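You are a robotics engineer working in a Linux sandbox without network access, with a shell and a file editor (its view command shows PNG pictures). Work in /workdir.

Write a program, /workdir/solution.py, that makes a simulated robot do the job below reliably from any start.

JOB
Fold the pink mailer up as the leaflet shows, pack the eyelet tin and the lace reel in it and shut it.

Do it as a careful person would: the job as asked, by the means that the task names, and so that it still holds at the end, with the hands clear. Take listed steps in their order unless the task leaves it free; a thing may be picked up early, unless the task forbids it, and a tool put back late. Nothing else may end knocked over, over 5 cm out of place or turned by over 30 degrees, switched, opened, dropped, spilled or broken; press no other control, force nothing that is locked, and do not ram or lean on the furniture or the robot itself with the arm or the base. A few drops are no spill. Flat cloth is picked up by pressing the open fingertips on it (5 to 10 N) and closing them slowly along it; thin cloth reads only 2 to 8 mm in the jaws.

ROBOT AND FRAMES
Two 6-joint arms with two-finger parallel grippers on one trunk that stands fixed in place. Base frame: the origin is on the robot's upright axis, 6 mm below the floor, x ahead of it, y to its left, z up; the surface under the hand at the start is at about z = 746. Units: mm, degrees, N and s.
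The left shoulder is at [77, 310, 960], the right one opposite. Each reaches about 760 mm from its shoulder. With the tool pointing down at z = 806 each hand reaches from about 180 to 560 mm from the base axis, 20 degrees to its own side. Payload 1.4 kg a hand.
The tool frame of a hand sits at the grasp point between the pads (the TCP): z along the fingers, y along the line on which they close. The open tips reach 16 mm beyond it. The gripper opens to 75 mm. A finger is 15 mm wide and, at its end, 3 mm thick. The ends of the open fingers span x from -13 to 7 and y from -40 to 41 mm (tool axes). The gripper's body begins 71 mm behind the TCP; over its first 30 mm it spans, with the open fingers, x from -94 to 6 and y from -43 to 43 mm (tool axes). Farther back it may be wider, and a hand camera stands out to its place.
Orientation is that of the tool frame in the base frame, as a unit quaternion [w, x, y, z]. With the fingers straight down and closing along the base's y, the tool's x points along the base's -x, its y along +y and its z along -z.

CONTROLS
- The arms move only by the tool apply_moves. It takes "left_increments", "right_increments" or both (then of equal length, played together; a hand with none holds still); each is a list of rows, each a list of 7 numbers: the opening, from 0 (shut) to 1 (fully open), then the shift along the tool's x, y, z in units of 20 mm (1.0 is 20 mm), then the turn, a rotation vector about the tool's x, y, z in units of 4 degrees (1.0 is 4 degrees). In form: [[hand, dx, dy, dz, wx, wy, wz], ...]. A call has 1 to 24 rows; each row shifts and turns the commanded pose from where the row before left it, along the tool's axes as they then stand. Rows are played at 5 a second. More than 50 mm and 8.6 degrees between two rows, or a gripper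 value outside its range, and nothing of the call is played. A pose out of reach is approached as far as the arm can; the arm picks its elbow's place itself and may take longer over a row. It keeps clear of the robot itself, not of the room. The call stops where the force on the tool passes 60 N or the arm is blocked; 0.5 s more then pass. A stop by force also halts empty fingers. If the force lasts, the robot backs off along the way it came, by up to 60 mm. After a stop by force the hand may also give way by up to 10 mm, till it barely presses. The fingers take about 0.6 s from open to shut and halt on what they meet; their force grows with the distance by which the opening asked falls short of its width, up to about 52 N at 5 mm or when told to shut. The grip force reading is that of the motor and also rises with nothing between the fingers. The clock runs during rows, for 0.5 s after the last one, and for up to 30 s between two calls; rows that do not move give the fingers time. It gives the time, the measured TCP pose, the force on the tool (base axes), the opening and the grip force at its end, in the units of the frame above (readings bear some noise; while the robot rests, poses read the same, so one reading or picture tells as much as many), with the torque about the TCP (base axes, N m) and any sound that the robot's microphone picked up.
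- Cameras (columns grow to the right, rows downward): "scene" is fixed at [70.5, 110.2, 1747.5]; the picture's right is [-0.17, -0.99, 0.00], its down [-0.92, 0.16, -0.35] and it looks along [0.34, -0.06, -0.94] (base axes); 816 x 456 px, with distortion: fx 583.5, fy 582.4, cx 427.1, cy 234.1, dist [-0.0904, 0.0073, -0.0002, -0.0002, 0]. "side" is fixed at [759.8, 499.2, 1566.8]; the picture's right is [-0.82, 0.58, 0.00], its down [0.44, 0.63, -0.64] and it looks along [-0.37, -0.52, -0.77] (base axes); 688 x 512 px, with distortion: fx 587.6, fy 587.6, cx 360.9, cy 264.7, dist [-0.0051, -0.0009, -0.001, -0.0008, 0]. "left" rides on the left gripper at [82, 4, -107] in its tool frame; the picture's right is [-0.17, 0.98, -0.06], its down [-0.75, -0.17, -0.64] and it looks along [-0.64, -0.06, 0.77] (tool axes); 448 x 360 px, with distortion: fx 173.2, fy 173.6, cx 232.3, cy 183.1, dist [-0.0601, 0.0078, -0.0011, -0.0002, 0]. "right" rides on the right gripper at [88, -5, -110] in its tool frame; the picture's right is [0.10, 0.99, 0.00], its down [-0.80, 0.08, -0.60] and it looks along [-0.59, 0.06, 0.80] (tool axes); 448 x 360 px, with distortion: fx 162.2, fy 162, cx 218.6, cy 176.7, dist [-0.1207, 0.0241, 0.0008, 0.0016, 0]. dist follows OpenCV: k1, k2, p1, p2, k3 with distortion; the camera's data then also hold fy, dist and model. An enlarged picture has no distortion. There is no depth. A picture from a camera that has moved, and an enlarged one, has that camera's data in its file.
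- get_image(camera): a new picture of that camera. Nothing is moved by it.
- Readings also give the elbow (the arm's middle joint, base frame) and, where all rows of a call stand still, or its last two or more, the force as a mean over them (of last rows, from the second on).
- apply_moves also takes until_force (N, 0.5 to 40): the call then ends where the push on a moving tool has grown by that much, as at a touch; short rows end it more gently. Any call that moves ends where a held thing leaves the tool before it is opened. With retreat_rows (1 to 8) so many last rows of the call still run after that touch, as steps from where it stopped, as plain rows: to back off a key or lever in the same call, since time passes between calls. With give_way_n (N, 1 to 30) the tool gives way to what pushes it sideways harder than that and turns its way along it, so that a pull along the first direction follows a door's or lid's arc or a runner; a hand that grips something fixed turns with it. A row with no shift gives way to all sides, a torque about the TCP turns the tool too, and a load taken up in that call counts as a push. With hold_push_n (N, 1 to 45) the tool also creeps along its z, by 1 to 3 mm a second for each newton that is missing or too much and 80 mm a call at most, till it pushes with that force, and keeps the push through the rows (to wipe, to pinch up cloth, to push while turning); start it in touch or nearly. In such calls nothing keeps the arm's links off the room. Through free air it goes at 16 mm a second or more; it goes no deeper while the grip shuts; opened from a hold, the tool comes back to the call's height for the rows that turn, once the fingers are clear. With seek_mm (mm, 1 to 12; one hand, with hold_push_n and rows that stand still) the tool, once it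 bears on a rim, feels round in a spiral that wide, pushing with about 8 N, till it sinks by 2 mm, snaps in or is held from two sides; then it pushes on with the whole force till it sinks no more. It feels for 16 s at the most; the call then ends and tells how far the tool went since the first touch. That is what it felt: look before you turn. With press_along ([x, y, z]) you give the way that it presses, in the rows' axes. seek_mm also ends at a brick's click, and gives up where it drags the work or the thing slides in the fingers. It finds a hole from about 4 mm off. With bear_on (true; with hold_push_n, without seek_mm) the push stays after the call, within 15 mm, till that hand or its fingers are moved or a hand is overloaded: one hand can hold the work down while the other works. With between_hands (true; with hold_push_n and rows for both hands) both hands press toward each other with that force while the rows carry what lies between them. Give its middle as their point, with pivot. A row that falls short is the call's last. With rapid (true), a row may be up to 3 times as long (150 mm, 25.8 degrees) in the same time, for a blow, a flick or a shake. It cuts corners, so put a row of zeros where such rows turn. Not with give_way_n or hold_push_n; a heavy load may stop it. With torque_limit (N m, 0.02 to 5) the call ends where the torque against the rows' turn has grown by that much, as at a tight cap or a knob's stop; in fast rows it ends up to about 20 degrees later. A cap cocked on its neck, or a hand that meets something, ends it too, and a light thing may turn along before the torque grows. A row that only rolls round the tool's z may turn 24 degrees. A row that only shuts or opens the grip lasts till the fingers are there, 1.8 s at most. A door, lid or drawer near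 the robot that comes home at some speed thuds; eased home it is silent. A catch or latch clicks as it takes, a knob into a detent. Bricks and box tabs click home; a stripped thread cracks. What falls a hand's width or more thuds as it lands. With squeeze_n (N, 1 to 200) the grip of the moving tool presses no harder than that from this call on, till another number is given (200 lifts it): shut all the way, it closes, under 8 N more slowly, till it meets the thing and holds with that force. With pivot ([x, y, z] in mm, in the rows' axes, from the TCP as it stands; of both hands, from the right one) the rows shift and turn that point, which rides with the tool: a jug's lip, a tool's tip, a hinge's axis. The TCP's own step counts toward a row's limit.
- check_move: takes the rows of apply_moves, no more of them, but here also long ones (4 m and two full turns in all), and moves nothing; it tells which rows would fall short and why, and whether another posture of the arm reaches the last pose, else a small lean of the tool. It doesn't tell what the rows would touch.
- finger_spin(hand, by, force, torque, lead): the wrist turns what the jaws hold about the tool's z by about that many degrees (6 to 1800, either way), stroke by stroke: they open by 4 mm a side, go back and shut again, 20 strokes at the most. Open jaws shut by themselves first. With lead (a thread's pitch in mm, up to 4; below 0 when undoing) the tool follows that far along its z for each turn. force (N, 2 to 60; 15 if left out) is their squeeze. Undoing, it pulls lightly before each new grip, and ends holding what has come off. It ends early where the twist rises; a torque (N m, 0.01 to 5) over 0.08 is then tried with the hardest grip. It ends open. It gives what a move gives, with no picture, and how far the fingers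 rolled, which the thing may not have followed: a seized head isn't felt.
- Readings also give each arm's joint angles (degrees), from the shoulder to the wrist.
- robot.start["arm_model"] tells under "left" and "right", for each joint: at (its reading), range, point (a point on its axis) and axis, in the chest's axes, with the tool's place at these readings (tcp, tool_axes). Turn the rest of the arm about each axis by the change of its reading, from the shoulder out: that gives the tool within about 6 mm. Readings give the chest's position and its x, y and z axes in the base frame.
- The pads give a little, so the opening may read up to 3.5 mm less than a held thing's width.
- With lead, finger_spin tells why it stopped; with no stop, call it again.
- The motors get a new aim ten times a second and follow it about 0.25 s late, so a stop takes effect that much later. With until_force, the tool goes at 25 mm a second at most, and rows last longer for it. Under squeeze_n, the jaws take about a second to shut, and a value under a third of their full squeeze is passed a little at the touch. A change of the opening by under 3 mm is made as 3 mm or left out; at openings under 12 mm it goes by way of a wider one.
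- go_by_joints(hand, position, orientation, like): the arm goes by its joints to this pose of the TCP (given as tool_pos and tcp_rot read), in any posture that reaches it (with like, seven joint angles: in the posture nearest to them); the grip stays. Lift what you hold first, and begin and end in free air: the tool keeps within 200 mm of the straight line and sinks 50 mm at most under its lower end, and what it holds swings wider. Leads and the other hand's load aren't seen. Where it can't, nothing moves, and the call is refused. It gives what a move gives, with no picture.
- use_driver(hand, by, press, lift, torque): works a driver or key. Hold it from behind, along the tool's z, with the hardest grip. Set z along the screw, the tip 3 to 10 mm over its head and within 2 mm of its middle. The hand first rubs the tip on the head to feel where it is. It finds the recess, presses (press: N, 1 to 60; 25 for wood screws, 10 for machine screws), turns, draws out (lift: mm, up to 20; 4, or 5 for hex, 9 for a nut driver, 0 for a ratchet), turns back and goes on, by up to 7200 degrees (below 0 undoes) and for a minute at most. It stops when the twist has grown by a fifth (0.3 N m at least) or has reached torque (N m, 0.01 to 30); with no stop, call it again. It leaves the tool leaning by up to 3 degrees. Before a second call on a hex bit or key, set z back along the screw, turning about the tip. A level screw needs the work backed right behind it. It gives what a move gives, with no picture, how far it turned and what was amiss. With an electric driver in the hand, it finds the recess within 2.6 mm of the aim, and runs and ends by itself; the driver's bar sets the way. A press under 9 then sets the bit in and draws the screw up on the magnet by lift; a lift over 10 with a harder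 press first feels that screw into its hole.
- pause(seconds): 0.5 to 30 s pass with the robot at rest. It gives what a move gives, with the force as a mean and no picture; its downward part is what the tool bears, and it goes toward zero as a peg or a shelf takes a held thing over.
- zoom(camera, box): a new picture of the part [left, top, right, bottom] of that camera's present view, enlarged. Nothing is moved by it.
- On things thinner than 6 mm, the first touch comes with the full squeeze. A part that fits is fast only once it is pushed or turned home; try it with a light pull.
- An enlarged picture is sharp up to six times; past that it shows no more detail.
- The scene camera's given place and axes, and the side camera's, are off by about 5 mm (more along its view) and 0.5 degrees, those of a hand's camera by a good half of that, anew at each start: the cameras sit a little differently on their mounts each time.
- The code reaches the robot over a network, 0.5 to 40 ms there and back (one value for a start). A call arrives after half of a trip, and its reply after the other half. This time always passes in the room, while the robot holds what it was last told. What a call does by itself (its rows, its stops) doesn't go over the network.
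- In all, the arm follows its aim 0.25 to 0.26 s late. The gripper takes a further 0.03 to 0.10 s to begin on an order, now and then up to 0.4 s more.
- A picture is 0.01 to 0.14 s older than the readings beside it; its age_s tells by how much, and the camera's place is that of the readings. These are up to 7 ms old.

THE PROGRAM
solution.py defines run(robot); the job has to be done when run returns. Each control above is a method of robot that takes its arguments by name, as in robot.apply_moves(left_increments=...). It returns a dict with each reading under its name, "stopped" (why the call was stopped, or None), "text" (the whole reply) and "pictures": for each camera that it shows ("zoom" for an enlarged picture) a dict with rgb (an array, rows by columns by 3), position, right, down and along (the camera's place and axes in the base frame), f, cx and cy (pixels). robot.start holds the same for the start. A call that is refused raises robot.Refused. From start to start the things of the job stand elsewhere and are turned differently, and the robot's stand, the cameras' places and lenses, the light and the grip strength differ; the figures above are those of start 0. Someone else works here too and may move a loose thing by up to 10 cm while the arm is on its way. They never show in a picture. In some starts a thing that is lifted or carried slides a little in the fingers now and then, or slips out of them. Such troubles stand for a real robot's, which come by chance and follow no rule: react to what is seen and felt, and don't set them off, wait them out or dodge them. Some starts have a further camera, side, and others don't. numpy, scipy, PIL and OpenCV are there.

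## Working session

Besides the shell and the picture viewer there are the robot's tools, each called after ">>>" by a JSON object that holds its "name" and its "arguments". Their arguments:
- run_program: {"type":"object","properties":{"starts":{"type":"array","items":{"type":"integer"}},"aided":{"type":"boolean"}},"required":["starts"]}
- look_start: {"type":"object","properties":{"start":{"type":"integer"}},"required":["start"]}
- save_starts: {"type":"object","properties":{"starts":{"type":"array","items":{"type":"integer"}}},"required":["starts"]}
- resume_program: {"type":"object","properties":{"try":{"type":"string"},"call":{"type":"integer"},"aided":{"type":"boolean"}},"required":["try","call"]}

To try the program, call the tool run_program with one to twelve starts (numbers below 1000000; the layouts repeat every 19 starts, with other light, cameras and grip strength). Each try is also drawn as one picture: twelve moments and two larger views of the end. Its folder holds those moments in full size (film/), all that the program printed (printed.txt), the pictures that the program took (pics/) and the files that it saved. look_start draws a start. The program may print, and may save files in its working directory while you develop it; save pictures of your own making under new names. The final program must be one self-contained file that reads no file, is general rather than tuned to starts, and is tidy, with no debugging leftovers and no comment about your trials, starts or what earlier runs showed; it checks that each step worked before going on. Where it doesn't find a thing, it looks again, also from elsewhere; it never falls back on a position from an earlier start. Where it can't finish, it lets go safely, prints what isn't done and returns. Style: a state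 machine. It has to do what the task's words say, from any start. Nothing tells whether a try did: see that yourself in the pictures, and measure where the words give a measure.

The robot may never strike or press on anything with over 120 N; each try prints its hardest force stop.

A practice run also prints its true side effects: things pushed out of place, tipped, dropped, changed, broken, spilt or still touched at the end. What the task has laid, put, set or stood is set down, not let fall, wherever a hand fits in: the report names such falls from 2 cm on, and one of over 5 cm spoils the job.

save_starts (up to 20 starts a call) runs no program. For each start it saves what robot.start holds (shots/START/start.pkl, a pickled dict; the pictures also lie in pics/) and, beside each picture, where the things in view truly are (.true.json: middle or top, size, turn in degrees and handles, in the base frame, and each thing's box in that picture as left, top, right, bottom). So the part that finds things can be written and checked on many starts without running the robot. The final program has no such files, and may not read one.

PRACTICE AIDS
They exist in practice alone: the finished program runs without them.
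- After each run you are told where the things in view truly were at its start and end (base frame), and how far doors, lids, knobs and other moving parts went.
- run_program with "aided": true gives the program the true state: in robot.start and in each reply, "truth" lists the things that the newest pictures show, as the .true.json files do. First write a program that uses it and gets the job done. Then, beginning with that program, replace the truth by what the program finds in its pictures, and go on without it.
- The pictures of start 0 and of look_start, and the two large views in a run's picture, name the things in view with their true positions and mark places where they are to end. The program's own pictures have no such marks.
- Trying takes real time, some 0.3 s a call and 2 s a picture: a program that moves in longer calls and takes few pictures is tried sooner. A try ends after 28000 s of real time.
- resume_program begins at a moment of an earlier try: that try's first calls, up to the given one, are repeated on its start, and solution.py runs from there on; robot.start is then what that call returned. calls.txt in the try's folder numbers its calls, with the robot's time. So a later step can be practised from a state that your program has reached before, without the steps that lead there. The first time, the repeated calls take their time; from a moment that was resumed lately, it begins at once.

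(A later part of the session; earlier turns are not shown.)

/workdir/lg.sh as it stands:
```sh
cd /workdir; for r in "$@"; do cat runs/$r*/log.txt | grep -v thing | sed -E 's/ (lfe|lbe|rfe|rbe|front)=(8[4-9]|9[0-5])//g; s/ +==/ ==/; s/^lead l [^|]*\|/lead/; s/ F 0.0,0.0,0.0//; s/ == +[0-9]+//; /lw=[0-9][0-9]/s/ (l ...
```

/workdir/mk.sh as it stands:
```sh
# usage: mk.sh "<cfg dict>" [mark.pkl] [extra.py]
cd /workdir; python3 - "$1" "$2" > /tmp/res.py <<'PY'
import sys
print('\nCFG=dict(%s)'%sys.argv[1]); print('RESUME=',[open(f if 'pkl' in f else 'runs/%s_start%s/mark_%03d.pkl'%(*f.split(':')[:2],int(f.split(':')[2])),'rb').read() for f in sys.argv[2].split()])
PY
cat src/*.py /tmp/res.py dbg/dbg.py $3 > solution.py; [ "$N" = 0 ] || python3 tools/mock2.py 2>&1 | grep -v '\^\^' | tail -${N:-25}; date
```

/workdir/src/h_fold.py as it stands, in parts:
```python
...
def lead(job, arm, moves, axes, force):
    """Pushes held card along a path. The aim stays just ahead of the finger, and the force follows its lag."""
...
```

>>> {"name": "resume_program", "arguments": {"try": "118_start52", "call": 488, "aided": true}}

```text
start 52: the program ran to its end; ended at 1116 s after 44 calls; force stops 0; side effects: none; picture: runs/124_start52/film.png
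truly, at the start (base frame, mm): pink mailer middle [324.0, 67.0, 738.0], turned -96.0 degrees; eyelet tin middle [473.0, -219.0, 746.0], turned -71.0 degrees; pink mailer inside top [328.0, 66.0, 740.0], turned -96.0 degrees; lace reel middle [494.0, 256.0, 745.0], turned 87.0 degrees; yellow baby t-shirt middle [420.0, -442.0, 758.0], its own corners (two of the hem, then the upper outer ends) [[376.0, -532.0, 738.0], [422.0, -508.0, 759.0], [527.0, -502.0, 740.0], [366.0, -359.0, 738.0]], the middle of its top edge [511.0, -454.0, 745.0], 26% lying open; spacer strip middle [173.0, 475.0, 749.0], turned 4.0 degrees; board rest middle [184.0, 506.0, 742.0], turned 24.0 degrees; spacer strip middle [156.0, 511.0, 749.0], turned 3.0 degrees; book back board middle [307.0, 529.0, 760.0], turned -79.0 degrees; spacer strip middle [184.0, 404.0, 747.0], turned 11.0 degrees; spacer strip middle [137.0, 574.0, 749.0], turned 6.0 degrees; spacer strip middle [146.0, 598.0, 749.0], turned 11.0 degrees; thumb nut middle [389.0, 450.0, 743.0], turned 114.0 degrees; book page middle [230.0, 313.0, 750.0], turned -87.0 degrees; thumb nut middle [391.0, 406.0, 743.0], turned 110.0 degrees; board rest middle [277.0, 315.0, 742.0], turned -87.0 degrees
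truly, at the end (base frame, mm): pink mailer middle [377.0, -33.0, 738.0], turned -89.0 degrees; lace reel middle [378.0, -5.0, 748.0], turned 89.0 degrees; pink mailer right wall top middle [378.0, -108.0, 799.0], turned to 88.7 degrees (shut 90.0, open 0.0); pink mailer left wall top middle [377.0, 42.0, 799.0], turned to 94.8 degrees (shut 90.0, open 0.0); book page middle [324.0, 317.0, 750.0], turned -87.0 degrees; pink mailer right outer wall middle [378.0, -111.0, 769.0], turned to 89.5 degrees (shut 90.0, open 0.0); pink mailer left outer wall middle [377.0, 46.0, 769.0], turned to 89.6 degrees (shut 90.0, open 0.0); pink mailer right inner wall middle [378.0, -104.0, 770.0], turned to 90.6 degrees (shut 90.0, open 0.0); pink mailer left inner wall middle [377.0, 38.0, 769.0], turned to 84.5 degrees (shut 90.0, open 0.0); yellow baby t-shirt middle [420.0, -442.0, 758.0], its own corners (two of the hem, then the upper outer ends) [[376.0, -532.0, 738.0], [422.0, -508.0, 759.0], [527.0, -502.0, 740.0], [366.0, -359.0, 738.0]], the middle of its top edge [511.0, -454.0, 745.0], 26% lying open; pink mailer right lid wing middle [379.0, -98.0, 775.0], turned to 95.9 degrees (shut 90.0, open 0.0); pink mailer left lid wing middle [378.0, 32.0, 775.0], turned to 96.3 degrees (shut 90.0, open 0.0); rose button middle [485.0, 363.0, 745.0], turned 158.0 degrees; board rest middle [277.0, 315.0, 742.0], turned -87.0 degrees; thumb nut middle [391.0, 406.0, 743.0], turned 110.0 degrees; book page middle [230.0, 313.0, 750.0], turned -87.0 degrees
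truly, parts that move: pink mailer left lid wing turns from 90 (shut) to 0 (open) degrees: 97.3 at the start, 96.3 to 97.4 on the way, 96.3 at the end; pink mailer left wall top turns from 90 (shut) to 0 (open) degrees: 94.8 at the start, 94.8 to 95.2 on the way, 94.8 at the end; pink mailer right lid wing turns from 90 (shut) to 0 (open) degrees: 96.3 at the start, 95.9 to 96.3 on the way, 95.9 at the end; pink mailer right wall top turns from 90 (shut) to 0 (open) degrees: 88.7 at the start, 88.7 to 88.7 on the way, 88.7 at the end; pink mailer left outer wall turns from 90 (shut) to 0 (open) degrees: 89.6 at the start, 89.5 to 89.6 on the way, 89.6 at the end; pink mailer left inner wall turns from 90 (shut) to 0 (open) degrees: 84.5 at the start, 84.1 to 84.6 on the way, 84.5 at the end; pink mailer right outer wall turns from 90 (shut) to 0 (open) degrees: 89.5 at the start, 89.5 to 89.5 on the way, 89.5 at the end; pink mailer right inner wall turns from 90 (shut) to 0 (open) degrees: 90.6 at the start, 90.6 to 90.6 on the way, 90.6 at the end
```

>>> {"name": "resume_program", "arguments": {"try": "118_start55", "call": 478, "aided": true}}

```text
start 55: the program ran to its end; ended at 1055 s after 44 calls; force stops 0; side effects: none; picture: runs/125_start55/film.png
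truly, at the start (base frame, mm): pink mailer middle [390.0, 85.0, 742.0], turned -95.0 degrees; eyelet tin middle [589.0, 230.0, 749.0], turned 172.0 degrees; pink mailer inside top [394.0, 85.0, 743.0], turned -95.0 degrees; lace reel middle [491.0, -199.0, 750.0], turned -46.0 degrees; yellow baby t-shirt middle [426.0, -413.0, 762.0], its own corners (two of the hem, then the upper outer ends) [[361.0, -489.0, 742.0], [412.0, -477.0, 762.0], [515.0, -497.0, 743.0], [393.0, -319.0, 741.0]], the middle of its top edge [511.0, -447.0, 749.0], 26% lying open; spacer strip middle [402.0, 521.0, 753.0], turned -3.0 degrees; spacer strip middle [400.0, 478.0, 747.0], turned -1.0 degrees; spacer strip middle [404.0, 564.0, 753.0], turned -3.0 degrees; book page middle [374.0, 368.0, 754.0], turned -81.0 degrees; spacer strip middle [406.0, 606.0, 753.0], turned -3.0 degrees; board rest middle [409.0, 585.0, 746.0], turned 15.0 degrees; board rest middle [420.0, 376.0, 746.0], turned -81.0 degrees; spacer strip middle [408.0, 648.0, 753.0], turned -3.0 degrees; book page middle [467.0, 384.0, 754.0], turned -81.0 degrees; pink mailer left inner wall middle [406.0, 260.0, 742.0], turned to -0.0 degrees (shut 90.0, open 0.0); pink mailer right inner wall middle [375.0, -90.0, 742.0], turned to -0.0 degrees (shut 90.0, open 0.0)
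truly, at the end (base frame, mm): pink mailer middle [386.0, -26.0, 742.0], turned -91.0 degrees; eyelet tin middle [392.0, 5.0, 752.0], turned 174.0 degrees; pink mailer inside top [390.0, -26.0, 743.0], turned -91.0 degrees; lace reel middle [391.0, -48.0, 753.0], turned -82.0 degrees; pink mailer right wall top middle [385.0, -101.0, 803.0], turned to 88.4 degrees (shut 90.0, open 0.0); yellow baby t-shirt middle [426.0, -413.0, 762.0], its own corners (two of the hem, then the upper outer ends) [[361.0, -489.0, 742.0], [412.0, -477.0, 762.0], [515.0, -497.0, 743.0], [393.0, -319.0, 741.0]], the middle of its top edge [511.0, -447.0, 749.0], 26% lying open; pink mailer left wall top middle [387.0, 49.0, 803.0], turned to 94.8 degrees (shut 90.0, open 0.0); pink mailer right back ear middle [412.0, -102.0, 770.0], turned to 89.4 degrees (shut 90.0, open 0.0); pink mailer right outer wall middle [385.0, -105.0, 773.0], turned to 89.5 degrees (shut 90.0, open 0.0); book page middle [374.0, 368.0, 754.0], turned -81.0 degrees; pink mailer right inner wall middle [385.0, -98.0, 773.0], turned to 90.9 degrees (shut 90.0, open 0.0); pink mailer left outer wall middle [387.0, 52.0, 773.0], turned to 89.6 degrees (shut 90.0, open 0.0); board rest middle [420.0, 376.0, 746.0], turned -81.0 degrees; pink mailer left back ear middle [414.0, 49.0, 770.0], turned to 89.4 degrees (shut 90.0, open 0.0); pink mailer right lid wing middle [386.0, -90.0, 779.0], turned to 97.5 degrees (shut 90.0, open 0.0); pink mailer right front ear middle [357.0, -101.0, 771.0], turned to 89.4 degrees (shut 90.0, open 0.0)
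truly, parts that move: pink mailer left inner wall turns from 90 (shut) to 0 (open) degrees: -0 at the start, -0.1 to 109.4 on the way, 84.5 at the end; pink mailer right inner wall turns from 90 (shut) to 0 (open) degrees: -0 at the start, -0 to 110.7 on the way, 90.9 at the end; pink mailer left front ear turns from 90 (shut) to 0 (open) degrees: -0 at the start, -17.4 to 172 on the way, 89.4 at the end; pink mailer left wall top turns from 90 (shut) to 0 (open) degrees: -0 at the start, -0.1 to 95.4 on the way, 94.8 at the end; pink mailer left outer wall turns from 90 (shut) to 0 (open) degrees: -0 at the start, -0 to 91.1 on the way, 89.6 at the end; pink mailer left back ear turns from 90 (shut) to 0 (open) degrees: 0 at the start, 0 to 172 on the way, 89.4 at the end; pink mailer left lid wing turns from 90 (shut) to 0 (open) degrees: 0 at the start, -1.5 to 169.4 on the way, 98.6 at the end; pink mailer back wall turns from 90 (shut) to 0 (open) degrees: -0 at the start, -0 to 91.3 on the way, 91.3 at the end
```

>>> {"name": "resume_program", "arguments": {"try": "118_start51", "call": 482, "aided": true}}

```text
start 51: the program ran to its end; ended at 1093 s after 41 calls; force stops 0; side effects: none; picture: runs/126_start51/film.png
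truly, at the start (base frame, mm): pink mailer middle [290.0, 125.0, 746.0], turned -91.0 degrees; eyelet tin middle [420.0, -139.0, 753.0], turned 141.0 degrees; pink mailer inside top [294.0, 125.0, 748.0], turned -91.0 degrees; lace reel middle [412.0, 330.0, 754.0], turned 23.0 degrees; pink mailer left outer wall middle [293.0, 234.0, 746.0], turned to -0.0 degrees (shut 90.0, open 0.0); pink mailer left wall top middle [293.0, 267.0, 746.0], turned to -0.0 degrees (shut 90.0, open 0.0); pink mailer left inner wall middle [294.0, 300.0, 746.0], turned to -0.0 degrees (shut 90.0, open 0.0); pink mailer left back ear middle [370.0, 219.0, 746.0], turned to 0.0 degrees (shut 90.0, open 0.0); pink mailer left front ear middle [214.0, 223.0, 746.0], turned to -0.0 degrees (shut 90.0, open 0.0); yellow baby t-shirt middle [426.0, -325.0, 766.0], its own corners (two of the hem, then the upper outer ends) [[384.0, -416.0, 746.0], [429.0, -391.0, 766.0], [535.0, -382.0, 747.0], [369.0, -243.0, 746.0]], the middle of its top edge [517.0, -335.0, 753.0], 26% lying open; pink mailer back wall middle [370.0, 123.0, 746.0], turned to -0.0 degrees (shut 90.0, open 0.0); pink mailer left lid wing middle [449.0, 210.0, 746.0], turned to 0.0 degrees (shut 90.0, open 0.0); pink mailer front wall middle [211.0, 127.0, 746.0], turned to 0.0 degrees (shut 90.0, open 0.0); book page middle [276.0, 426.0, 758.0], turned -85.0 degrees; board rest middle [234.0, 423.0, 750.0], turned -85.0 degrees; pink mailer lid middle [447.0, 121.0, 746.0], turned to -0.0 degrees (shut 90.0, open 0.0)
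truly, at the end (base frame, mm): pink mailer middle [367.0, -2.0, 746.0], turned -92.0 degrees; eyelet tin middle [358.0, -33.0, 756.0], turned 172.0 degrees; pink mailer inside top [371.0, -2.0, 748.0], turned -92.0 degrees; lace reel middle [372.0, 28.0, 757.0], turned 6.0 degrees; yellow baby t-shirt middle [426.0, -325.0, 766.0], its own corners (two of the hem, then the upper outer ends) [[384.0, -416.0, 746.0], [429.0, -390.0, 766.0], [535.0, -382.0, 748.0], [369.0, -243.0, 746.0]], the middle of its top edge [517.0, -335.0, 753.0], 26% lying open; pink mailer left wall top middle [370.0, 73.0, 807.0], turned to 94.8 degrees (shut 90.0, open 0.0); pink mailer right wall top middle [364.0, -77.0, 807.0], turned to 87.2 degrees (shut 90.0, open 0.0); pink mailer left outer wall middle [370.0, 77.0, 777.0], turned to 89.6 degrees (shut 90.0, open 0.0); pink mailer right outer wall middle [364.0, -80.0, 777.0], turned to 89.6 degrees (shut 90.0, open 0.0); pink mailer right back ear middle [391.0, -78.0, 775.0], turned to 90.0 degrees (shut 90.0, open 0.0); pink mailer left back ear middle [397.0, 72.0, 775.0], turned to 89.4 degrees (shut 90.0, open 0.0); pink mailer left inner wall middle [370.0, 70.0, 777.0], turned to 84.5 degrees (shut 90.0, open 0.0); pink mailer right inner wall middle [364.0, -73.0, 778.0], turned to 92.1 degrees (shut 90.0, open 0.0); pink mailer right lid wing middle [365.0, -67.0, 784.0], turned to 95.1 degrees (shut 90.0, open 0.0); pink mailer left lid wing middle [371.0, 61.0, 785.0], turned to 100.3 degrees (shut 90.0, open 0.0); pink mailer left front ear middle [342.0, 75.0, 775.0], turned to 89.4 degrees (shut 90.0, open 0.0)
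truly, parts that move: pink mailer left outer wall turns from 90 (shut) to 0 (open) degrees: -0 at the start, -0 to 91.6 on the way, 89.6 at the end; pink mailer left wall top turns from 90 (shut) to 0 (open) degrees: -0 at the start, -0 to 95.1 on the way, 94.8 at the end; pink mailer left inner wall turns from 90 (shut) to 0 (open) degrees: -0 at the start, -0 to 109.3 on the way, 84.5 at the end; pink mailer left back ear turns from 90 (shut) to 0 (open) degrees: 0 at the start, 0 to 172 on the way, 89.4 at the end; pink mailer left front ear turns from 90 (shut) to 0 (open) degrees: -0 at the start, -18.3 to 172 on the way, 89.4 at the end; pink mailer back wall turns from 90 (shut) to 0 (open) degrees: -0 at the start, -0 to 91.3 on the way, 90 at the end; pink mailer left lid wing turns from 90 (shut) to 0 (open) degrees: 0 at the start, 0 to 172 on the way, 100.3 at the end; pink mailer front wall turns from 90 (shut) to 0 (open) degrees: 0 at the start, 0 to 142.9 on the way, 89.1 at the end
```

```bash
cd /workdir && sh lg.sh 124 | tail -14; sh lg.sh 125 | tail -12; sh lg.sh 126
```

```text
lead r -33,12,117 off -5,-3,-2 F 0.7,0.0,-2.6 w59 | [-0. -0.  0.] 0  lid=36 flap=90 lw=97 rw=96
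lead r -30,12,113 off -5,-3,-2 F 1.0,0.0,-2.4 w59 | [-0. -0.  0.] 0  lid=36 flap=97 lw=97 rw=96
lead r -26,12,110 off -5,-3,-0 F 1.3,0.0,-2.3 w53 | [-0. -0.  0.] 0  lid=35 flap=106 lw=97 rw=96
lead r -21,12,107 off -3,-4,-0 F 1.6,0.0,-2.3 w48 | [-0. -0.  0.] 0  lid=34 flap=117 lw=97 rw=96
lead r 18,12,95 off 2,-5,2 F 1.4,0.0,-3.0 w44 | [-0. -0.  0.] 0  lid=39 flap=123 lw=96 rw=96
lead r 15,12,91 off 2,-4,3 F 1.6,0.0,-3.0 w44 | [-0. -0.  0.] 0  lid=44 flap=123 lw=96 rw=96
lead r 12,12,88 off 2,-4,2 F 1.7,0.0,-3.0 w44 | [-0. -0.  0.] 0  lid=50 flap=123 lw=96 rw=96
lead r 9,12,84 off 2,-3,2 F 1.9,0.0,-3.0 w44 | [-0. -0.  0.] 0  lid=56 flap=124 lw=96 rw=96
lead r 7,12,79 off 1,-2,2 F 2.0,0.0,-3.0 w44 | [-0. -0.  0.] 0  lid=64 flap=124 lw=96 rw=96
press l -11,75,61 off -2,-0,-2 F 0.0,0.0,-12.0 w54 | r 6,12,77 off 1,-3,-5 F 0.0,0.0,-5.8 w66 | [-0. -0.  0.] 0  lid=72 flap=103 lw=96 rw=96
shut_lid l -11,105,86 off -1,-0,1 w54 | [-0. -0.  0.] 0  lid=73 flap=103 lw=96 rw=96
press r 3,12,62 off -3,-6,-5 F 0.0,0.0,-10.5 w73 | [-6. -2.  0.] 0  lid=92 flap=88 lw=96 rw=96
  see 532 (383,-25,0) lid=87 flap=105 TRUE
MARK 532 end t=1116
lead r -23,12,108 off -3,-2,-1 F 1.1,-0.0,-2.5 w51 | [0. 1. 0.] -1  lid=34 flap=113 lw=100 rw=98
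lead r -21,12,107 off -2,-2,1 F 1.4,-0.0,-2.4 w48 | [0. 1. 0.] 0  lid=33 flap=116 lw=100 rw=98
lead r 18,12,95 off -2,-1,7 F 1.4,-0.0,-3.0 w46 | [0. 1. 0.] -1  lid=40 flap=111 lw=100 rw=98
lead r 15,12,91 off -2,-1,6 F 2.0,-0.0,-3.3 w46 | [0. 1. 0.] -1  lid=46 flap=112 lw=100 rw=98
lead r 12,12,88 off -1,-1,2 F 2.6,-0.0,-3.5 w46 | [0. 1. 0.] -1  lid=54 flap=116 lw=101 rw=98
lead r 8,12,82 off -1,-1,2 F 3.3,-0.0,-3.2 w46 | [0. 1. 0.] -1  lid=62 flap=115 lw=102 rw=98
lead r 7,12,79 off -0,-1,2 F 3.6,-0.0,-3.2 w47 | [0. 1. 0.] -1  lid=65 flap=115 lw=102 rw=98
press l -11,74,61 off 2,-0,-3 F 0.0,0.0,-12.0 w54 | r 6,12,77 off 3,-4,-5 F 0.0,0.0,-5.8 w66 | [0. 1. 0.] -1  lid=70 flap=103 lw=100 rw=98
shut_lid l -11,104,86 off -2,5,-8 w54 | [0. 1. 0.] -1  lid=70 flap=103 lw=100 rw=98
press r 3,12,62 off -4,-8,-6 F 0.0,0.0,-10.5 w74 | [-6. -3.  0.] -2  lid=92 flap=88 lw=99 rw=98
  see 522 (383,-31,-0) lid=86 flap=102 TRUE
MARK 522 end t=1055
MARK 482 shut the lid t=1050
press_on l -11,74,61 off 1,1,1 F 0.0,0.0,-1.0 w54 | [-1.  0.  0.] -1  flap=49 lw=101 rw=95
press_on l -11,74,61 off -4,2,-3 F -0.0,-1.0,-17.0 w54 | [-1.  0.  0.] -1  flap=49 lw=101 rw=95
tuck_fla r 27,12,195 off -5,-6,2 w40 | [-1.  0.  0.] -1  flap=49 lw=101 rw=95
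lead r -7,12,164 off -0,-7,-2 F 0.5,0.0,-3.3 w40 | [-1.  0.  0.] -1  lid=9 flap=72 lw=101 rw=95
lead r -28,12,143 off 6,-7,0 F 1.0,0.0,-3.0 w49 | [-1.  0.  0.] -1  lid=18 flap=83 lw=101 rw=95
lead r -38,12,126 off 1,-7,1 F 0.8,0.0,-2.9 w57 | [-1.  0.  0.] -1  lid=28 flap=85 lw=101 rw=95
lead r -35,12,119 off -5,-6,-1 F 0.5,0.0,-3.0 w60 | [-1.  0.  0.] -1  lid=32 flap=89 lw=101 rw=95
lead r -30,12,113 off -6,-6,2 F 0.6,0.0,-2.9 w58 | [-1.  0.  0.] -1  lid=31 flap=97 lw=101 rw=95
lead r -26,12,110 off -3,-7,3 F 0.8,0.0,-3.0 w55 | [-2.  0.  0.] -1  lid=31 flap=106 lw=101 rw=95
lead r -21,12,107 off -3,-6,3 F 0.8,0.0,-3.3 w48 | [-2.  0.  0.] -2  lid=30 flap=116 lw=101 rw=95
lead r 18,12,95 off -2,-6,4 F 1.4,0.0,-3.0 w48 | [-2.  1.  0.] -2  lid=38 flap=116 lw=101 rw=95
lead r 14,12,90 off -2,-7,4 F 2.0,0.0,-3.0 w48 | [-2.  1.  0.] -2  lid=47 flap=116 lw=101 rw=95
lead r 11,12,86 off -3,-6,4 F 2.4,0.0,-3.1 w48 | [-2.  1.  0.] -2  lid=53 flap=116 lw=101 rw=95
lead r 7,12,79 off -1,-7,4 F 3.2,0.0,-2.9 w48 | [-2.  1.  0.] -2  lid=63 flap=116 lw=101 rw=95
press l -11,74,61 off -5,1,-2 F 0.0,0.0,-12.0 w54 | r 6,12,77 off -2,-8,-5 F 0.0,0.0,-5.8 w66 | [-2.  1.  0.] -2  lid=74 flap=102 lw=101 rw=95
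shut_lid l -11,104,86 off -0,-1,1 w54 | [-9. -3.  0.] -3  lid=80 flap=98 lw=100 rw=95
press r 3,12,62 off -8,-11,-4 F 0.0,0.0,-10.5 w74 | [-9. -2.  0.] -4  lid=92 flap=88 lw=100 rw=95
  see 523 (369,-1,-2) lid=94 flap=90 TRUE lw=100 rw=95
MARK 523 end t=1093
```

```bash
cd /workdir
N=0 sh mk.sh ""; Q=1 python3 tools/mock2.py 5 2>&1 | tail -3
```

```text
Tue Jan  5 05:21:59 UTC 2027
end
left: [] 
mock time 777
```

>>> {"name": "run_program", "arguments": {"starts": [195,196,197,200,201,202,205,191,199,193,203,194], "aided": true}}

```text
start 195: the program ran to its end; ended at 487 s after 297 calls; force stops 0; side effects: none; picture: runs/127_start195/film.png
truly, at the start (base frame, mm): pink mailer middle [234.0, 114.0, 734.0], turned -90.0 degrees; eyelet tin middle [370.0, 318.0, 741.0], turned -57.0 degrees; pink mailer inside top [238.0, 114.0, 736.0], turned -90.0 degrees; lace reel middle [479.0, 22.0, 741.0], turned 160.0 degrees; yellow baby t-shirt middle [372.0, -384.0, 754.0], its own corners (two of the hem, then the upper outer ends) [[325.0, -472.0, 734.0], [372.0, -450.0, 755.0], [477.0, -446.0, 736.0], [319.0, -299.0, 734.0]], the middle of its top edge [462.0, -398.0, 741.0], 26% lying open; rose button middle [376.0, 397.0, 740.0], turned 149.0 degrees; thumb nut middle [332.0, 436.0, 738.0], turned 47.0 degrees; book page middle [255.0, 405.0, 746.0], turned -77.0 degrees; pink mailer left inner wall middle [233.0, 290.0, 734.0], turned to -0.0 degrees (shut 90.0, open 0.0); pink mailer left back ear middle [311.0, 211.0, 734.0], turned to 0.0 degrees (shut 90.0, open 0.0); thumb nut middle [373.0, 478.0, 738.0], turned 63.0 degrees; board rest middle [215.0, 396.0, 738.0], turned -77.0 degrees; pink mailer left wall top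 middle [233.0, 257.0, 734.0], turned to -0.0 degrees (shut 90.0, open 0.0); pink mailer left lid wing middle [390.0, 204.0, 734.0], turned to 0.0 degrees (shut 90.0, open 0.0); pink mailer left outer wall middle [233.0, 223.0, 734.0], turned to -0.0 degrees (shut 90.0, open 0.0); book page middle [175.0, 387.0, 746.0], turned -77.0 degrees
truly, at the end (base frame, mm): pink mailer middle [234.0, 114.0, 734.0], turned -90.0 degrees; eyelet tin middle [370.0, 318.0, 741.0], turned -57.0 degrees; pink mailer inside top [238.0, 114.0, 736.0], turned -90.0 degrees; lace reel middle [482.0, 239.0, 741.0], turned -165.0 degrees; rose button middle [376.0, 397.0, 740.0], turned 149.0 degrees; book page middle [255.0, 405.0, 746.0], turned -77.0 degrees; pink mailer left inner wall middle [233.0, 289.0, 734.0], turned to -0.0 degrees (shut 90.0, open 0.0); thumb nut middle [332.0, 436.0, 738.0], turned 47.0 degrees; pink mailer left back ear middle [311.0, 210.0, 734.0], turned to 0.0 degrees (shut 90.0, open 0.0); pink mailer left wall top middle [233.0, 256.0, 734.0], turned to -0.0 degrees (shut 90.0, open 0.0); board rest middle [215.0, 396.0, 738.0], turned -77.0 degrees; pink mailer right inner wall middle [235.0, -62.0, 734.0], turned to -0.0 degrees (shut 90.0, open 0.0); pink mailer left lid wing middle [390.0, 204.0, 734.0], turned to 0.0 degrees (shut 90.0, open 0.0); pink mailer left outer wall middle [233.0, 223.0, 734.0], turned to 0.0 degrees (shut 90.0, open 0.0); book page middle [175.0, 387.0, 746.0], turned -77.0 degrees; thumb nut middle [373.0, 478.0, 738.0], turned 63.0 degrees
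truly, parts that move: pink mailer left inner wall turns from 90 (shut) to 0 (open) degrees: -0 at the start, -0 to -0 on the way, -0 at the end; pink mailer left back ear turns from 90 (shut) to 0 (open) degrees: 0 at the start, 0 to 0 on the way, 0 at the end; pink mailer left wall top turns from 90 (shut) to 0 (open) degrees: -0 at the start, -0 to -0 on the way, -0 at the end; pink mailer left lid wing turns from 90 (shut) to 0 (open) degrees: 0 at the start, 0 to 0 on the way, 0 at the end; pink mailer left outer wall turns from 90 (shut) to 0 (open) degrees: -0 at the start, -0 to -0 on the way, 0 at the end; pink mailer left front ear turns from 90 (shut) to 0 (open) degrees: -0 at the start, -0 to -0 on the way, 0 at the end; pink mailer back wall turns from 90 (shut) to 0 (open) degrees: -0 at the start, -0 to -0 on the way, -0 at the end; pink mailer lid turns from 90 (shut) to 0 (open) degrees: -0 at the start, -0 to -0 on the way, 0 at the end
left: ['fold the left back ear'] rbe=102

start 196: the program ran to its end; ended at 1048 s after 500 calls; force stops 0; side effects: none; picture: runs/127_start196/film.png
truly, at the start (base frame, mm): pink mailer middle [429.0, 142.0, 742.0], turned -77.0 degrees; eyelet tin middle [597.0, 7.0, 749.0], turned 24.0 degrees; pink mailer inside top [433.0, 143.0, 743.0], turned -77.0 degrees; lace reel middle [538.0, 385.0, 750.0], turned 135.0 degrees; spacer strip middle [252.0, 566.0, 749.0], turned 37.0 degrees; spacer strip middle [285.0, 539.0, 751.0], turned 12.0 degrees; book page middle [319.0, 449.0, 754.0], turned -77.0 degrees; spacer strip middle [264.0, 632.0, 751.0], turned 13.0 degrees; board rest middle [275.0, 635.0, 745.0], turned 24.0 degrees; spacer strip middle [244.0, 673.0, 751.0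], turned 6.0 degrees; board rest middle [364.0, 460.0, 746.0], turned -77.0 degrees; yellow baby t-shirt middle [543.0, -305.0, 762.0], its own corners (two of the hem, then the upper outer ends) [[501.0, -395.0, 742.0], [546.0, -370.0, 762.0], [651.0, -362.0, 743.0], [486.0, -223.0, 741.0]], the middle of its top edge [634.0, -314.0, 748.0], 26% lying open; book page middle [410.0, 470.0, 754.0], turned -77.0 degrees; spacer strip middle [244.0, 724.0, 751.0], turned 13.0 degrees; book back board middle [406.0, 664.0, 762.0], turned -77.0 degrees; pink mailer left inner wall middle [388.0, 313.0, 742.0], turned to -0.0 degrees (shut 90.0, open 0.0)
truly, at the end (base frame, mm): pink mailer middle [387.0, -16.0, 742.0], turned -94.0 degrees; eyelet tin middle [392.0, -48.0, 752.0], turned 0.0 degrees; pink mailer inside top [391.0, -17.0, 743.0], turned -94.0 degrees; lace reel middle [399.0, 5.0, 753.0], turned 119.0 degrees; yellow baby t-shirt middle [542.0, -305.0, 761.0], its own corners (two of the hem, then the upper outer ends) [[501.0, -395.0, 742.0], [546.0, -370.0, 762.0], [651.0, -362.0, 743.0], [485.0, -223.0, 741.0]], the middle of its top edge [633.0, -314.0, 748.0], 26% lying open; pink mailer left wall top middle [393.0, 59.0, 803.0], turned to 86.8 degrees (shut 90.0, open 0.0); pink mailer right wall top middle [382.0, -91.0, 803.0], turned to 88.0 degrees (shut 90.0, open 0.0); pink mailer left outer wall middle [393.0, 62.0, 773.0], turned to 89.6 degrees (shut 90.0, open 0.0); pink mailer right back ear middle [409.0, -93.0, 770.0], turned to 89.9 degrees (shut 90.0, open 0.0); pink mailer right outer wall middle [382.0, -95.0, 773.0], turned to 89.6 degrees (shut 90.0, open 0.0); pink mailer left back ear middle [420.0, 56.0, 770.0], turned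 to 90.1 degrees (shut 90.0, open 0.0); pink mailer left inner wall middle [393.0, 55.0, 774.0], turned to 92.5 degrees (shut 90.0, open 0.0); pink mailer right inner wall middle [382.0, -87.0, 773.0], turned to 91.4 degrees (shut 90.0, open 0.0); pink mailer left front ear middle [365.0, 61.0, 771.0], turned to 90.0 degrees (shut 90.0, open 0.0); pink mailer right lid wing middle [384.0, -81.0, 778.0], turned to 94.9 degrees (shut 90.0, open 0.0); pink mailer left lid wing middle [394.0, 47.0, 779.0], turned to 98.1 degrees (shut 90.0, open 0.0)
truly, parts that move: pink mailer left inner wall turns from 90 (shut) to 0 (open) degrees: -0 at the start, -0 to 108.8 on the way, 92.5 at the end; pink mailer left wall top turns from 90 (shut) to 0 (open) degrees: -0 at the start, -0 to 93.4 on the way, 86.8 at the end; pink mailer left front ear turns from 90 (shut) to 0 (open) degrees: -0 at the start, -12.9 to 172 on the way, 90 at the end; pink mailer left outer wall turns from 90 (shut) to 0 (open) degrees: -0 at the start, -0 to 90.9 on the way, 89.6 at the end; pink mailer left back ear turns from 90 (shut) to 0 (open) degrees: 0 at the start, 0 to 172 on the way, 90.1 at the end; pink mailer left lid wing turns from 90 (shut) to 0 (open) degrees: 0 at the start, -1.4 to 172 on the way, 98.1 at the end; pink mailer back wall turns from 90 (shut) to 0 (open) degrees: -0 at the start, -0.1 to 91.3 on the way, 91.3 at the end; pink mailer lid turns from 90 (shut) to 0 (open) degrees: -0 at the start, -5.3 to 91.5 on the way, 91.5 at the end
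left: [] front=89 back=91 lid=92 flap=88 lfe=90 lbe=90 lw=98 lo=90 lt=87 li=92 rfe=90 rbe=90 rw=95 ro=90 rt=88 ri=91

start 197: the program ran to its end; ended at 1123 s after 501 calls; force stops 0; side effects: none; picture: runs/127_start197/film.png
truly, at the start (base frame, mm): pink mailer middle [268.0, -76.0, 735.0], turned -128.0 degrees; eyelet tin middle [466.0, 153.0, 742.0], turned 123.0 degrees; pink mailer inside top [271.0, -79.0, 736.0], turned -128.0 degrees; lace reel middle [230.0, -335.0, 742.0], turned -101.0 degrees; spacer strip middle [310.0, 422.0, 745.0], turned -16.0 degrees; spacer strip middle [294.0, 454.0, 745.0], turned -15.0 degrees; board rest middle [309.0, 465.0, 738.0], turned -8.0 degrees; book back board middle [452.0, 444.0, 756.0], turned -98.0 degrees; pink mailer right lid wing middle [336.0, -244.0, 735.0], turned to 0.0 degrees (shut 90.0, open 0.0); spacer strip middle [295.0, 385.0, 745.0], turned -11.0 degrees; spacer strip middle [315.0, 531.0, 745.0], turned 7.0 degrees; thumb nut middle [437.0, 349.0, 739.0], turned 22.0 degrees; spacer strip middle [323.0, 560.0, 745.0], turned -8.0 degrees; pink mailer tuck flap middle [450.0, -220.0, 735.0], turned to -0.0 degrees (shut 90.0, open 0.0); pink mailer right back ear middle [269.0, -200.0, 735.0], turned to 0.0 degrees (shut 90.0, open 0.0); pink mailer lid middle [391.0, -174.0, 735.0], turned to -0.0 degrees (shut 90.0, open 0.0)
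truly, at the end (base frame, mm): pink mailer middle [357.0, -40.0, 735.0], turned -90.0 degrees; eyelet tin middle [362.0, -11.0, 745.0], turned 178.0 degrees; pink mailer inside top [361.0, -40.0, 736.0], turned -90.0 degrees; lace reel middle [358.0, -69.0, 745.0], turned -82.0 degrees; book page middle [387.0, 262.0, 747.0], turned -98.0 degrees; board rest middle [340.0, 269.0, 738.0], turned -98.0 degrees; book page middle [294.0, 276.0, 747.0], turned -98.0 degrees; pink mailer right wall top middle [357.0, -116.0, 796.0], turned to 86.9 degrees (shut 90.0, open 0.0); thumb nut middle [516.0, 239.0, 739.0], turned 58.0 degrees; pink mailer left wall top middle [357.0, 35.0, 795.0], turned to 94.5 degrees (shut 90.0, open 0.0); pink mailer right outer wall middle [356.0, -119.0, 765.0], turned to 89.6 degrees (shut 90.0, open 0.0); pink mailer right back ear middle [384.0, -115.0, 763.0], turned to 90.0 degrees (shut 90.0, open 0.0); pink mailer left outer wall middle [357.0, 38.0, 765.0], turned to 89.6 degrees (shut 90.0, open 0.0); pink mailer left back ear middle [384.0, 35.0, 763.0], turned to 89.9 degrees (shut 90.0, open 0.0); pink mailer right inner wall middle [357.0, -112.0, 766.0], turned to 92.4 degrees (shut 90.0, open 0.0); thumb nut middle [437.0, 349.0, 739.0], turned 22.0 degrees
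truly, parts that move: pink mailer right lid wing turns from 90 (shut) to 0 (open) degrees: 0 at the start, 0 to 168 on the way, 96.2 at the end; pink mailer tuck flap turns from 90 (shut) to 0 (open) degrees: -0 at the start, -0.1 to 116.8 on the way, 88.1 at the end; pink mailer right back ear turns from 90 (shut) to 0 (open) degrees: 0 at the start, 0 to 172 on the way, 90 at the end; pink mailer lid turns from 90 (shut) to 0 (open) degrees: -0 at the start, -2.8 to 91.5 on the way, 91.5 at the end; pink mailer left inner wall turns from 90 (shut) to 0 (open) degrees: -0 at the start, -0 to 109.1 on the way, 84.8 at the end; pink mailer left wall top turns from 90 (shut) to 0 (open) degrees: -0 at the start, -0 to 95.1 on the way, 94.5 at the end; pink mailer left outer wall turns from 90 (shut) to 0 (open) degrees: -0 at the start, -0 to 91.5 on the way, 89.6 at the end; pink mailer left back ear turns from 90 (shut) to 0 (open) degrees: 0 at the start, 0 to 172 on the way, 89.9 at the end
left: [] front=89 back=91 lid=92 flap=88 lfe=90 lbe=90 lw=96 lo=90 lt=94 li=85 rfe=90 rbe=90 rw=96 ro=90 rt=87 ri=92

start 200: the program ran to its end; ended at 1192 s after 587 calls; force stops 0; side effects: none; picture: runs/127_start200/film.png
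truly, at the start (base frame, mm): pink mailer middle [471.0, 31.0, 738.0], turned -86.0 degrees; eyelet tin middle [659.0, 291.0, 745.0], turned 55.0 degrees; pink mailer inside top [475.0, 31.0, 739.0], turned -86.0 degrees; lace reel middle [635.0, -157.0, 745.0], turned -143.0 degrees; spacer strip middle [349.0, 516.0, 748.0], turned -32.0 degrees; board rest middle [361.0, 540.0, 741.0], turned -22.0 degrees; spacer strip middle [346.0, 470.0, 748.0], turned -34.0 degrees; spacer strip middle [389.0, 612.0, 748.0], turned -14.0 degrees; spacer strip middle [423.0, 558.0, 745.0], turned -12.0 degrees; spacer strip middle [387.0, 650.0, 748.0], turned -1.0 degrees; yellow baby t-shirt middle [428.0, -422.0, 758.0], its own corners (two of the hem, then the upper outer ends) [[366.0, -500.0, 738.0], [416.0, -486.0, 758.0], [520.0, -504.0, 739.0], [393.0, -329.0, 737.0]], the middle of its top edge [514.0, -453.0, 744.0], 26% lying open; book page middle [412.0, 744.0, 750.0], turned -91.0 degrees; book page middle [385.0, 336.0, 749.0], turned -119.0 degrees; book back board middle [529.0, 551.0, 759.0], turned -91.0 degrees; board rest middle [423.0, 315.0, 741.0], turned -119.0 degrees; book cover middle [494.0, 741.0, 751.0], turned -91.0 degrees
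truly, at the end (base frame, mm): pink mailer middle [386.0, -29.0, 738.0], turned -92.0 degrees; eyelet tin middle [393.0, 1.0, 748.0], turned 84.0 degrees; pink mailer inside top [390.0, -29.0, 739.0], turned -92.0 degrees; lace reel middle [395.0, -56.0, 748.0], turned -158.0 degrees; book page middle [459.0, 294.0, 749.0], turned -124.0 degrees; board rest middle [423.0, 315.0, 741.0], turned -119.0 degrees; pink mailer left wall top middle [388.0, 46.0, 799.0], turned to 94.8 degrees (shut 90.0, open 0.0); book page middle [385.0, 336.0, 749.0], turned -119.0 degrees; pink mailer right wall top middle [384.0, -104.0, 799.0], turned to 89.5 degrees (shut 90.0, open 0.0); yellow baby t-shirt middle [428.0, -422.0, 758.0], its own corners (two of the hem, then the upper outer ends) [[366.0, -500.0, 738.0], [416.0, -486.0, 758.0], [520.0, -504.0, 739.0], [393.0, -329.0, 737.0]], the middle of its top edge [514.0, -453.0, 744.0], 26% lying open; pink mailer left outer wall middle [388.0, 49.0, 769.0], turned to 89.6 degrees (shut 90.0, open 0.0); pink mailer left back ear middle [415.0, 45.0, 767.0], turned to 89.4 degrees (shut 90.0, open 0.0); pink mailer left lid wing middle [386.0, 35.0, 787.0], turned to 97.8 degrees (shut 90.0, open 0.0); pink mailer left inner wall middle [388.0, 42.0, 769.0], turned to 84.5 degrees (shut 90.0, open 0.0); pink mailer right outer wall middle [384.0, -108.0, 769.0], turned to 89.5 degrees (shut 90.0, open 0.0); pink mailer right back ear middle [411.0, -105.0, 767.0], turned to 89.4 degrees (shut 90.0, open 0.0)
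truly, parts that move: pink mailer left inner wall turns from 90 (shut) to 0 (open) degrees: -0 at the start, -0 to 109.6 on the way, 84.5 at the end; pink mailer left wall top turns from 90 (shut) to 0 (open) degrees: -0 at the start, -0 to 95.3 on the way, 94.8 at the end; pink mailer left outer wall turns from 90 (shut) to 0 (open) degrees: -0 at the start, -0 to 91.4 on the way, 89.6 at the end; pink mailer left back ear turns from 90 (shut) to 0 (open) degrees: 0 at the start, 0 to 172 on the way, 89.4 at the end; pink mailer left front ear turns from 90 (shut) to 0 (open) degrees: -0 at the start, -13.6 to 172 on the way, 89.4 at the end; pink mailer left lid wing turns from 90 (shut) to 0 (open) degrees: 0 at the start, -0.9 to 168.2 on the way, 97.8 at the end; pink mailer back wall turns from 90 (shut) to 0 (open) degrees: -0 at the start, -0 to 92 on the way, 90.7 at the end; pink mailer lid turns from 90 (shut) to 0 (open) degrees: -0 at the start, -5.6 to 78.5 on the way, 78.5 at the end
left: ['make the lid stay down'] front=90 back=91 lid=78 flap=99 lfe=89 lbe=89 lw=98 lo=90 lt=95 li=84 rfe=89 rbe=89 rw=98 ro=90 rt=90 ri=90

start 201: the program ran to its end; ended at 1058 s after 508 calls; force stops 0; side effects: none; picture: runs/127_start201/film.png
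truly, at the start (base frame, mm): pink mailer middle [421.0, -40.0, 744.0], turned -103.0 degrees; eyelet tin middle [500.0, -251.0, 751.0], turned -171.0 degrees; pink mailer inside top [425.0, -40.0, 745.0], turned -103.0 degrees; lace reel middle [665.0, 130.0, 751.0], turned 99.0 degrees; yellow baby t-shirt middle [326.0, -475.0, 763.0], its own corners (two of the hem, then the upper outer ends) [[252.0, -542.0, 744.0], [304.0, -537.0, 764.0], [404.0, -570.0, 745.0], [306.0, -378.0, 743.0]], the middle of its top edge [406.0, -519.0, 750.0], 26% lying open; pink mailer left front ear middle [366.0, 72.0, 744.0], turned to -0.0 degrees (shut 90.0, open 0.0); pink mailer left wall top middle [452.0, 100.0, 744.0], turned to -0.0 degrees (shut 90.0, open 0.0); pink mailer left inner wall middle [460.0, 132.0, 744.0], turned to -0.0 degrees (shut 90.0, open 0.0); pink mailer left outer wall middle [445.0, 67.0, 744.0], turned to -0.0 degrees (shut 90.0, open 0.0); pink mailer front wall middle [344.0, -22.0, 744.0], turned to 0.0 degrees (shut 90.0, open 0.0); book page middle [410.0, 295.0, 755.0], turned -111.0 degrees; board rest middle [449.0, 280.0, 747.0], turned -111.0 degrees; book page middle [489.0, 265.0, 755.0], turned -111.0 degrees; pink mailer left back ear middle [518.0, 37.0, 744.0], turned to 0.0 degrees (shut 90.0, open 0.0); pink mailer right front ear middle [324.0, -116.0, 744.0], turned to -0.0 degrees (shut 90.0, open 0.0); pink mailer back wall middle [499.0, -57.0, 744.0], turned to -0.0 degrees (shut 90.0, open 0.0)
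truly, at the end (base frame, mm): pink mailer middle [373.0, -25.0, 744.0], turned -97.0 degrees; eyelet tin middle [370.0, -57.0, 754.0], turned 169.0 degrees; pink mailer inside top [377.0, -25.0, 745.0], turned -97.0 degrees; lace reel middle [389.0, -5.0, 754.0], turned 92.0 degrees; book page middle [410.0, 295.0, 755.0], turned -111.0 degrees; board rest middle [449.0, 280.0, 747.0], turned -111.0 degrees; book page middle [489.0, 265.0, 755.0], turned -111.0 degrees; pink mailer left wall top middle [381.0, 50.0, 804.0], turned to 94.8 degrees (shut 90.0, open 0.0); pink mailer right wall top middle [364.0, -100.0, 805.0], turned to 86.6 degrees (shut 90.0, open 0.0); pink mailer left outer wall middle [382.0, 53.0, 774.0], turned to 89.6 degrees (shut 90.0, open 0.0); pink mailer right back ear middle [391.0, -103.0, 772.0], turned to 89.9 degrees (shut 90.0, open 0.0); pink mailer left front ear middle [354.0, 53.0, 773.0], turned to 89.4 degrees (shut 90.0, open 0.0); pink mailer right outer wall middle [364.0, -103.0, 774.0], turned to 89.6 degrees (shut 90.0, open 0.0); pink mailer left inner wall middle [381.0, 46.0, 774.0], turned to 84.5 degrees (shut 90.0, open 0.0); pink mailer left back ear middle [408.0, 47.0, 772.0], turned to 89.4 degrees (shut 90.0, open 0.0); pink mailer left lid wing middle [382.0, 39.0, 780.0], turned to 95.0 degrees (shut 90.0, open 0.0)
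truly, parts that move: pink mailer left front ear turns from 90 (shut) to 0 (open) degrees: -0 at the start, -14.1 to 172 on the way, 89.4 at the end; pink mailer left wall top turns from 90 (shut) to 0 (open) degrees: -0 at the start, -0 to 95.4 on the way, 94.8 at the end; pink mailer left inner wall turns from 90 (shut) to 0 (open) degrees: -0 at the start, -0 to 108.7 on the way, 84.5 at the end; pink mailer left outer wall turns from 90 (shut) to 0 (open) degrees: -0 at the start, -0 to 91.1 on the way, 89.6 at the end; pink mailer front wall turns from 90 (shut) to 0 (open) degrees: 0 at the start, 0 to 141.6 on the way, 89.1 at the end; pink mailer left back ear turns from 90 (shut) to 0 (open) degrees: 0 at the start, 0 to 172 on the way, 89.4 at the end; pink mailer right front ear turns from 90 (shut) to 0 (open) degrees: -0 at the start, -14.1 to 172 on the way, 90 at the end; pink mailer back wall turns from 90 (shut) to 0 (open) degrees: -0 at the start, -0 to 92.4 on the way, 91.3 at the end
left: [] front=89 back=91 lid=92 flap=88 lfe=89 lbe=89 lw=95 lo=90 lt=95 li=84 rfe=90 rbe=90 rw=98 ro=90 rt=87 ri=93

start 202: the program ran to its end; ended at 961 s after 440 calls; force stops 0; side effects: none; picture: runs/127_start202/film.png
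truly, at the start (base frame, mm): pink mailer middle [338.0, -62.0, 732.0], turned -134.0 degrees; eyelet tin middle [591.0, 62.0, 738.0], turned 179.0 degrees; pink mailer inside top [341.0, -65.0, 733.0], turned -134.0 degrees; lace reel middle [296.0, -293.0, 740.0], turned -140.0 degrees; pink mailer right lid wing middle [390.0, -235.0, 732.0], turned to 0.0 degrees (shut 90.0, open 0.0); pink mailer right back ear middle [328.0, -185.0, 732.0], turned to 0.0 degrees (shut 90.0, open 0.0); pink mailer lid middle [452.0, -171.0, 732.0], turned to -0.0 degrees (shut 90.0, open 0.0); pink mailer back wall middle [396.0, -117.0, 732.0], turned to -0.0 degrees (shut 90.0, open 0.0); pink mailer right outer wall middle [263.0, -141.0, 732.0], turned to -0.0 degrees (shut 90.0, open 0.0); pink mailer right wall top middle [239.0, -165.0, 732.0], turned to -0.0 degrees (shut 90.0, open 0.0); pink mailer tuck flap middle [505.0, -222.0, 732.0], turned to -0.0 degrees (shut 90.0, open 0.0); spacer strip middle [371.0, 462.0, 739.0], turned 16.0 degrees; pink mailer right inner wall middle [217.0, -189.0, 732.0], turned to -0.0 degrees (shut 90.0, open 0.0); spacer strip middle [399.0, 409.0, 739.0], turned -16.0 degrees; spacer strip middle [387.0, 364.0, 732.0], turned -15.0 degrees; spacer strip middle [423.0, 499.0, 743.0], turned -15.0 degrees
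truly, at the end (base frame, mm): pink mailer middle [383.0, -18.0, 732.0], turned -90.0 degrees; eyelet tin middle [392.0, 10.0, 741.0], turned -172.0 degrees; pink mailer inside top [387.0, -18.0, 733.0], turned -90.0 degrees; lace reel middle [370.0, -44.0, 743.0], turned 171.0 degrees; book page middle [462.0, 244.0, 744.0], turned -105.0 degrees; book page middle [379.0, 266.0, 744.0], turned -105.0 degrees; board rest middle [421.0, 255.0, 735.0], turned -105.0 degrees; pink mailer left wall top middle [383.0, 57.0, 793.0], turned to 94.8 degrees (shut 90.0, open 0.0); pink mailer right wall top middle [384.0, -93.0, 793.0], turned to 87.1 degrees (shut 90.0, open 0.0); thumb nut middle [552.0, 201.0, 736.0], turned 52.0 degrees; pink mailer left outer wall middle [383.0, 61.0, 763.0], turned to 89.6 degrees (shut 90.0, open 0.0); pink mailer left back ear middle [410.0, 57.0, 760.0], turned to 89.4 degrees (shut 90.0, open 0.0); spacer strip middle [387.0, 364.0, 732.0], turned -15.0 degrees; pink mailer right outer wall middle [384.0, -96.0, 763.0], turned to 89.6 degrees (shut 90.0, open 0.0); pink mailer left inner wall middle [383.0, 54.0, 763.0], turned to 84.5 degrees (shut 90.0, open 0.0); pink mailer right back ear middle [411.0, -93.0, 760.0], turned to 89.7 degrees (shut 90.0, open 0.0)
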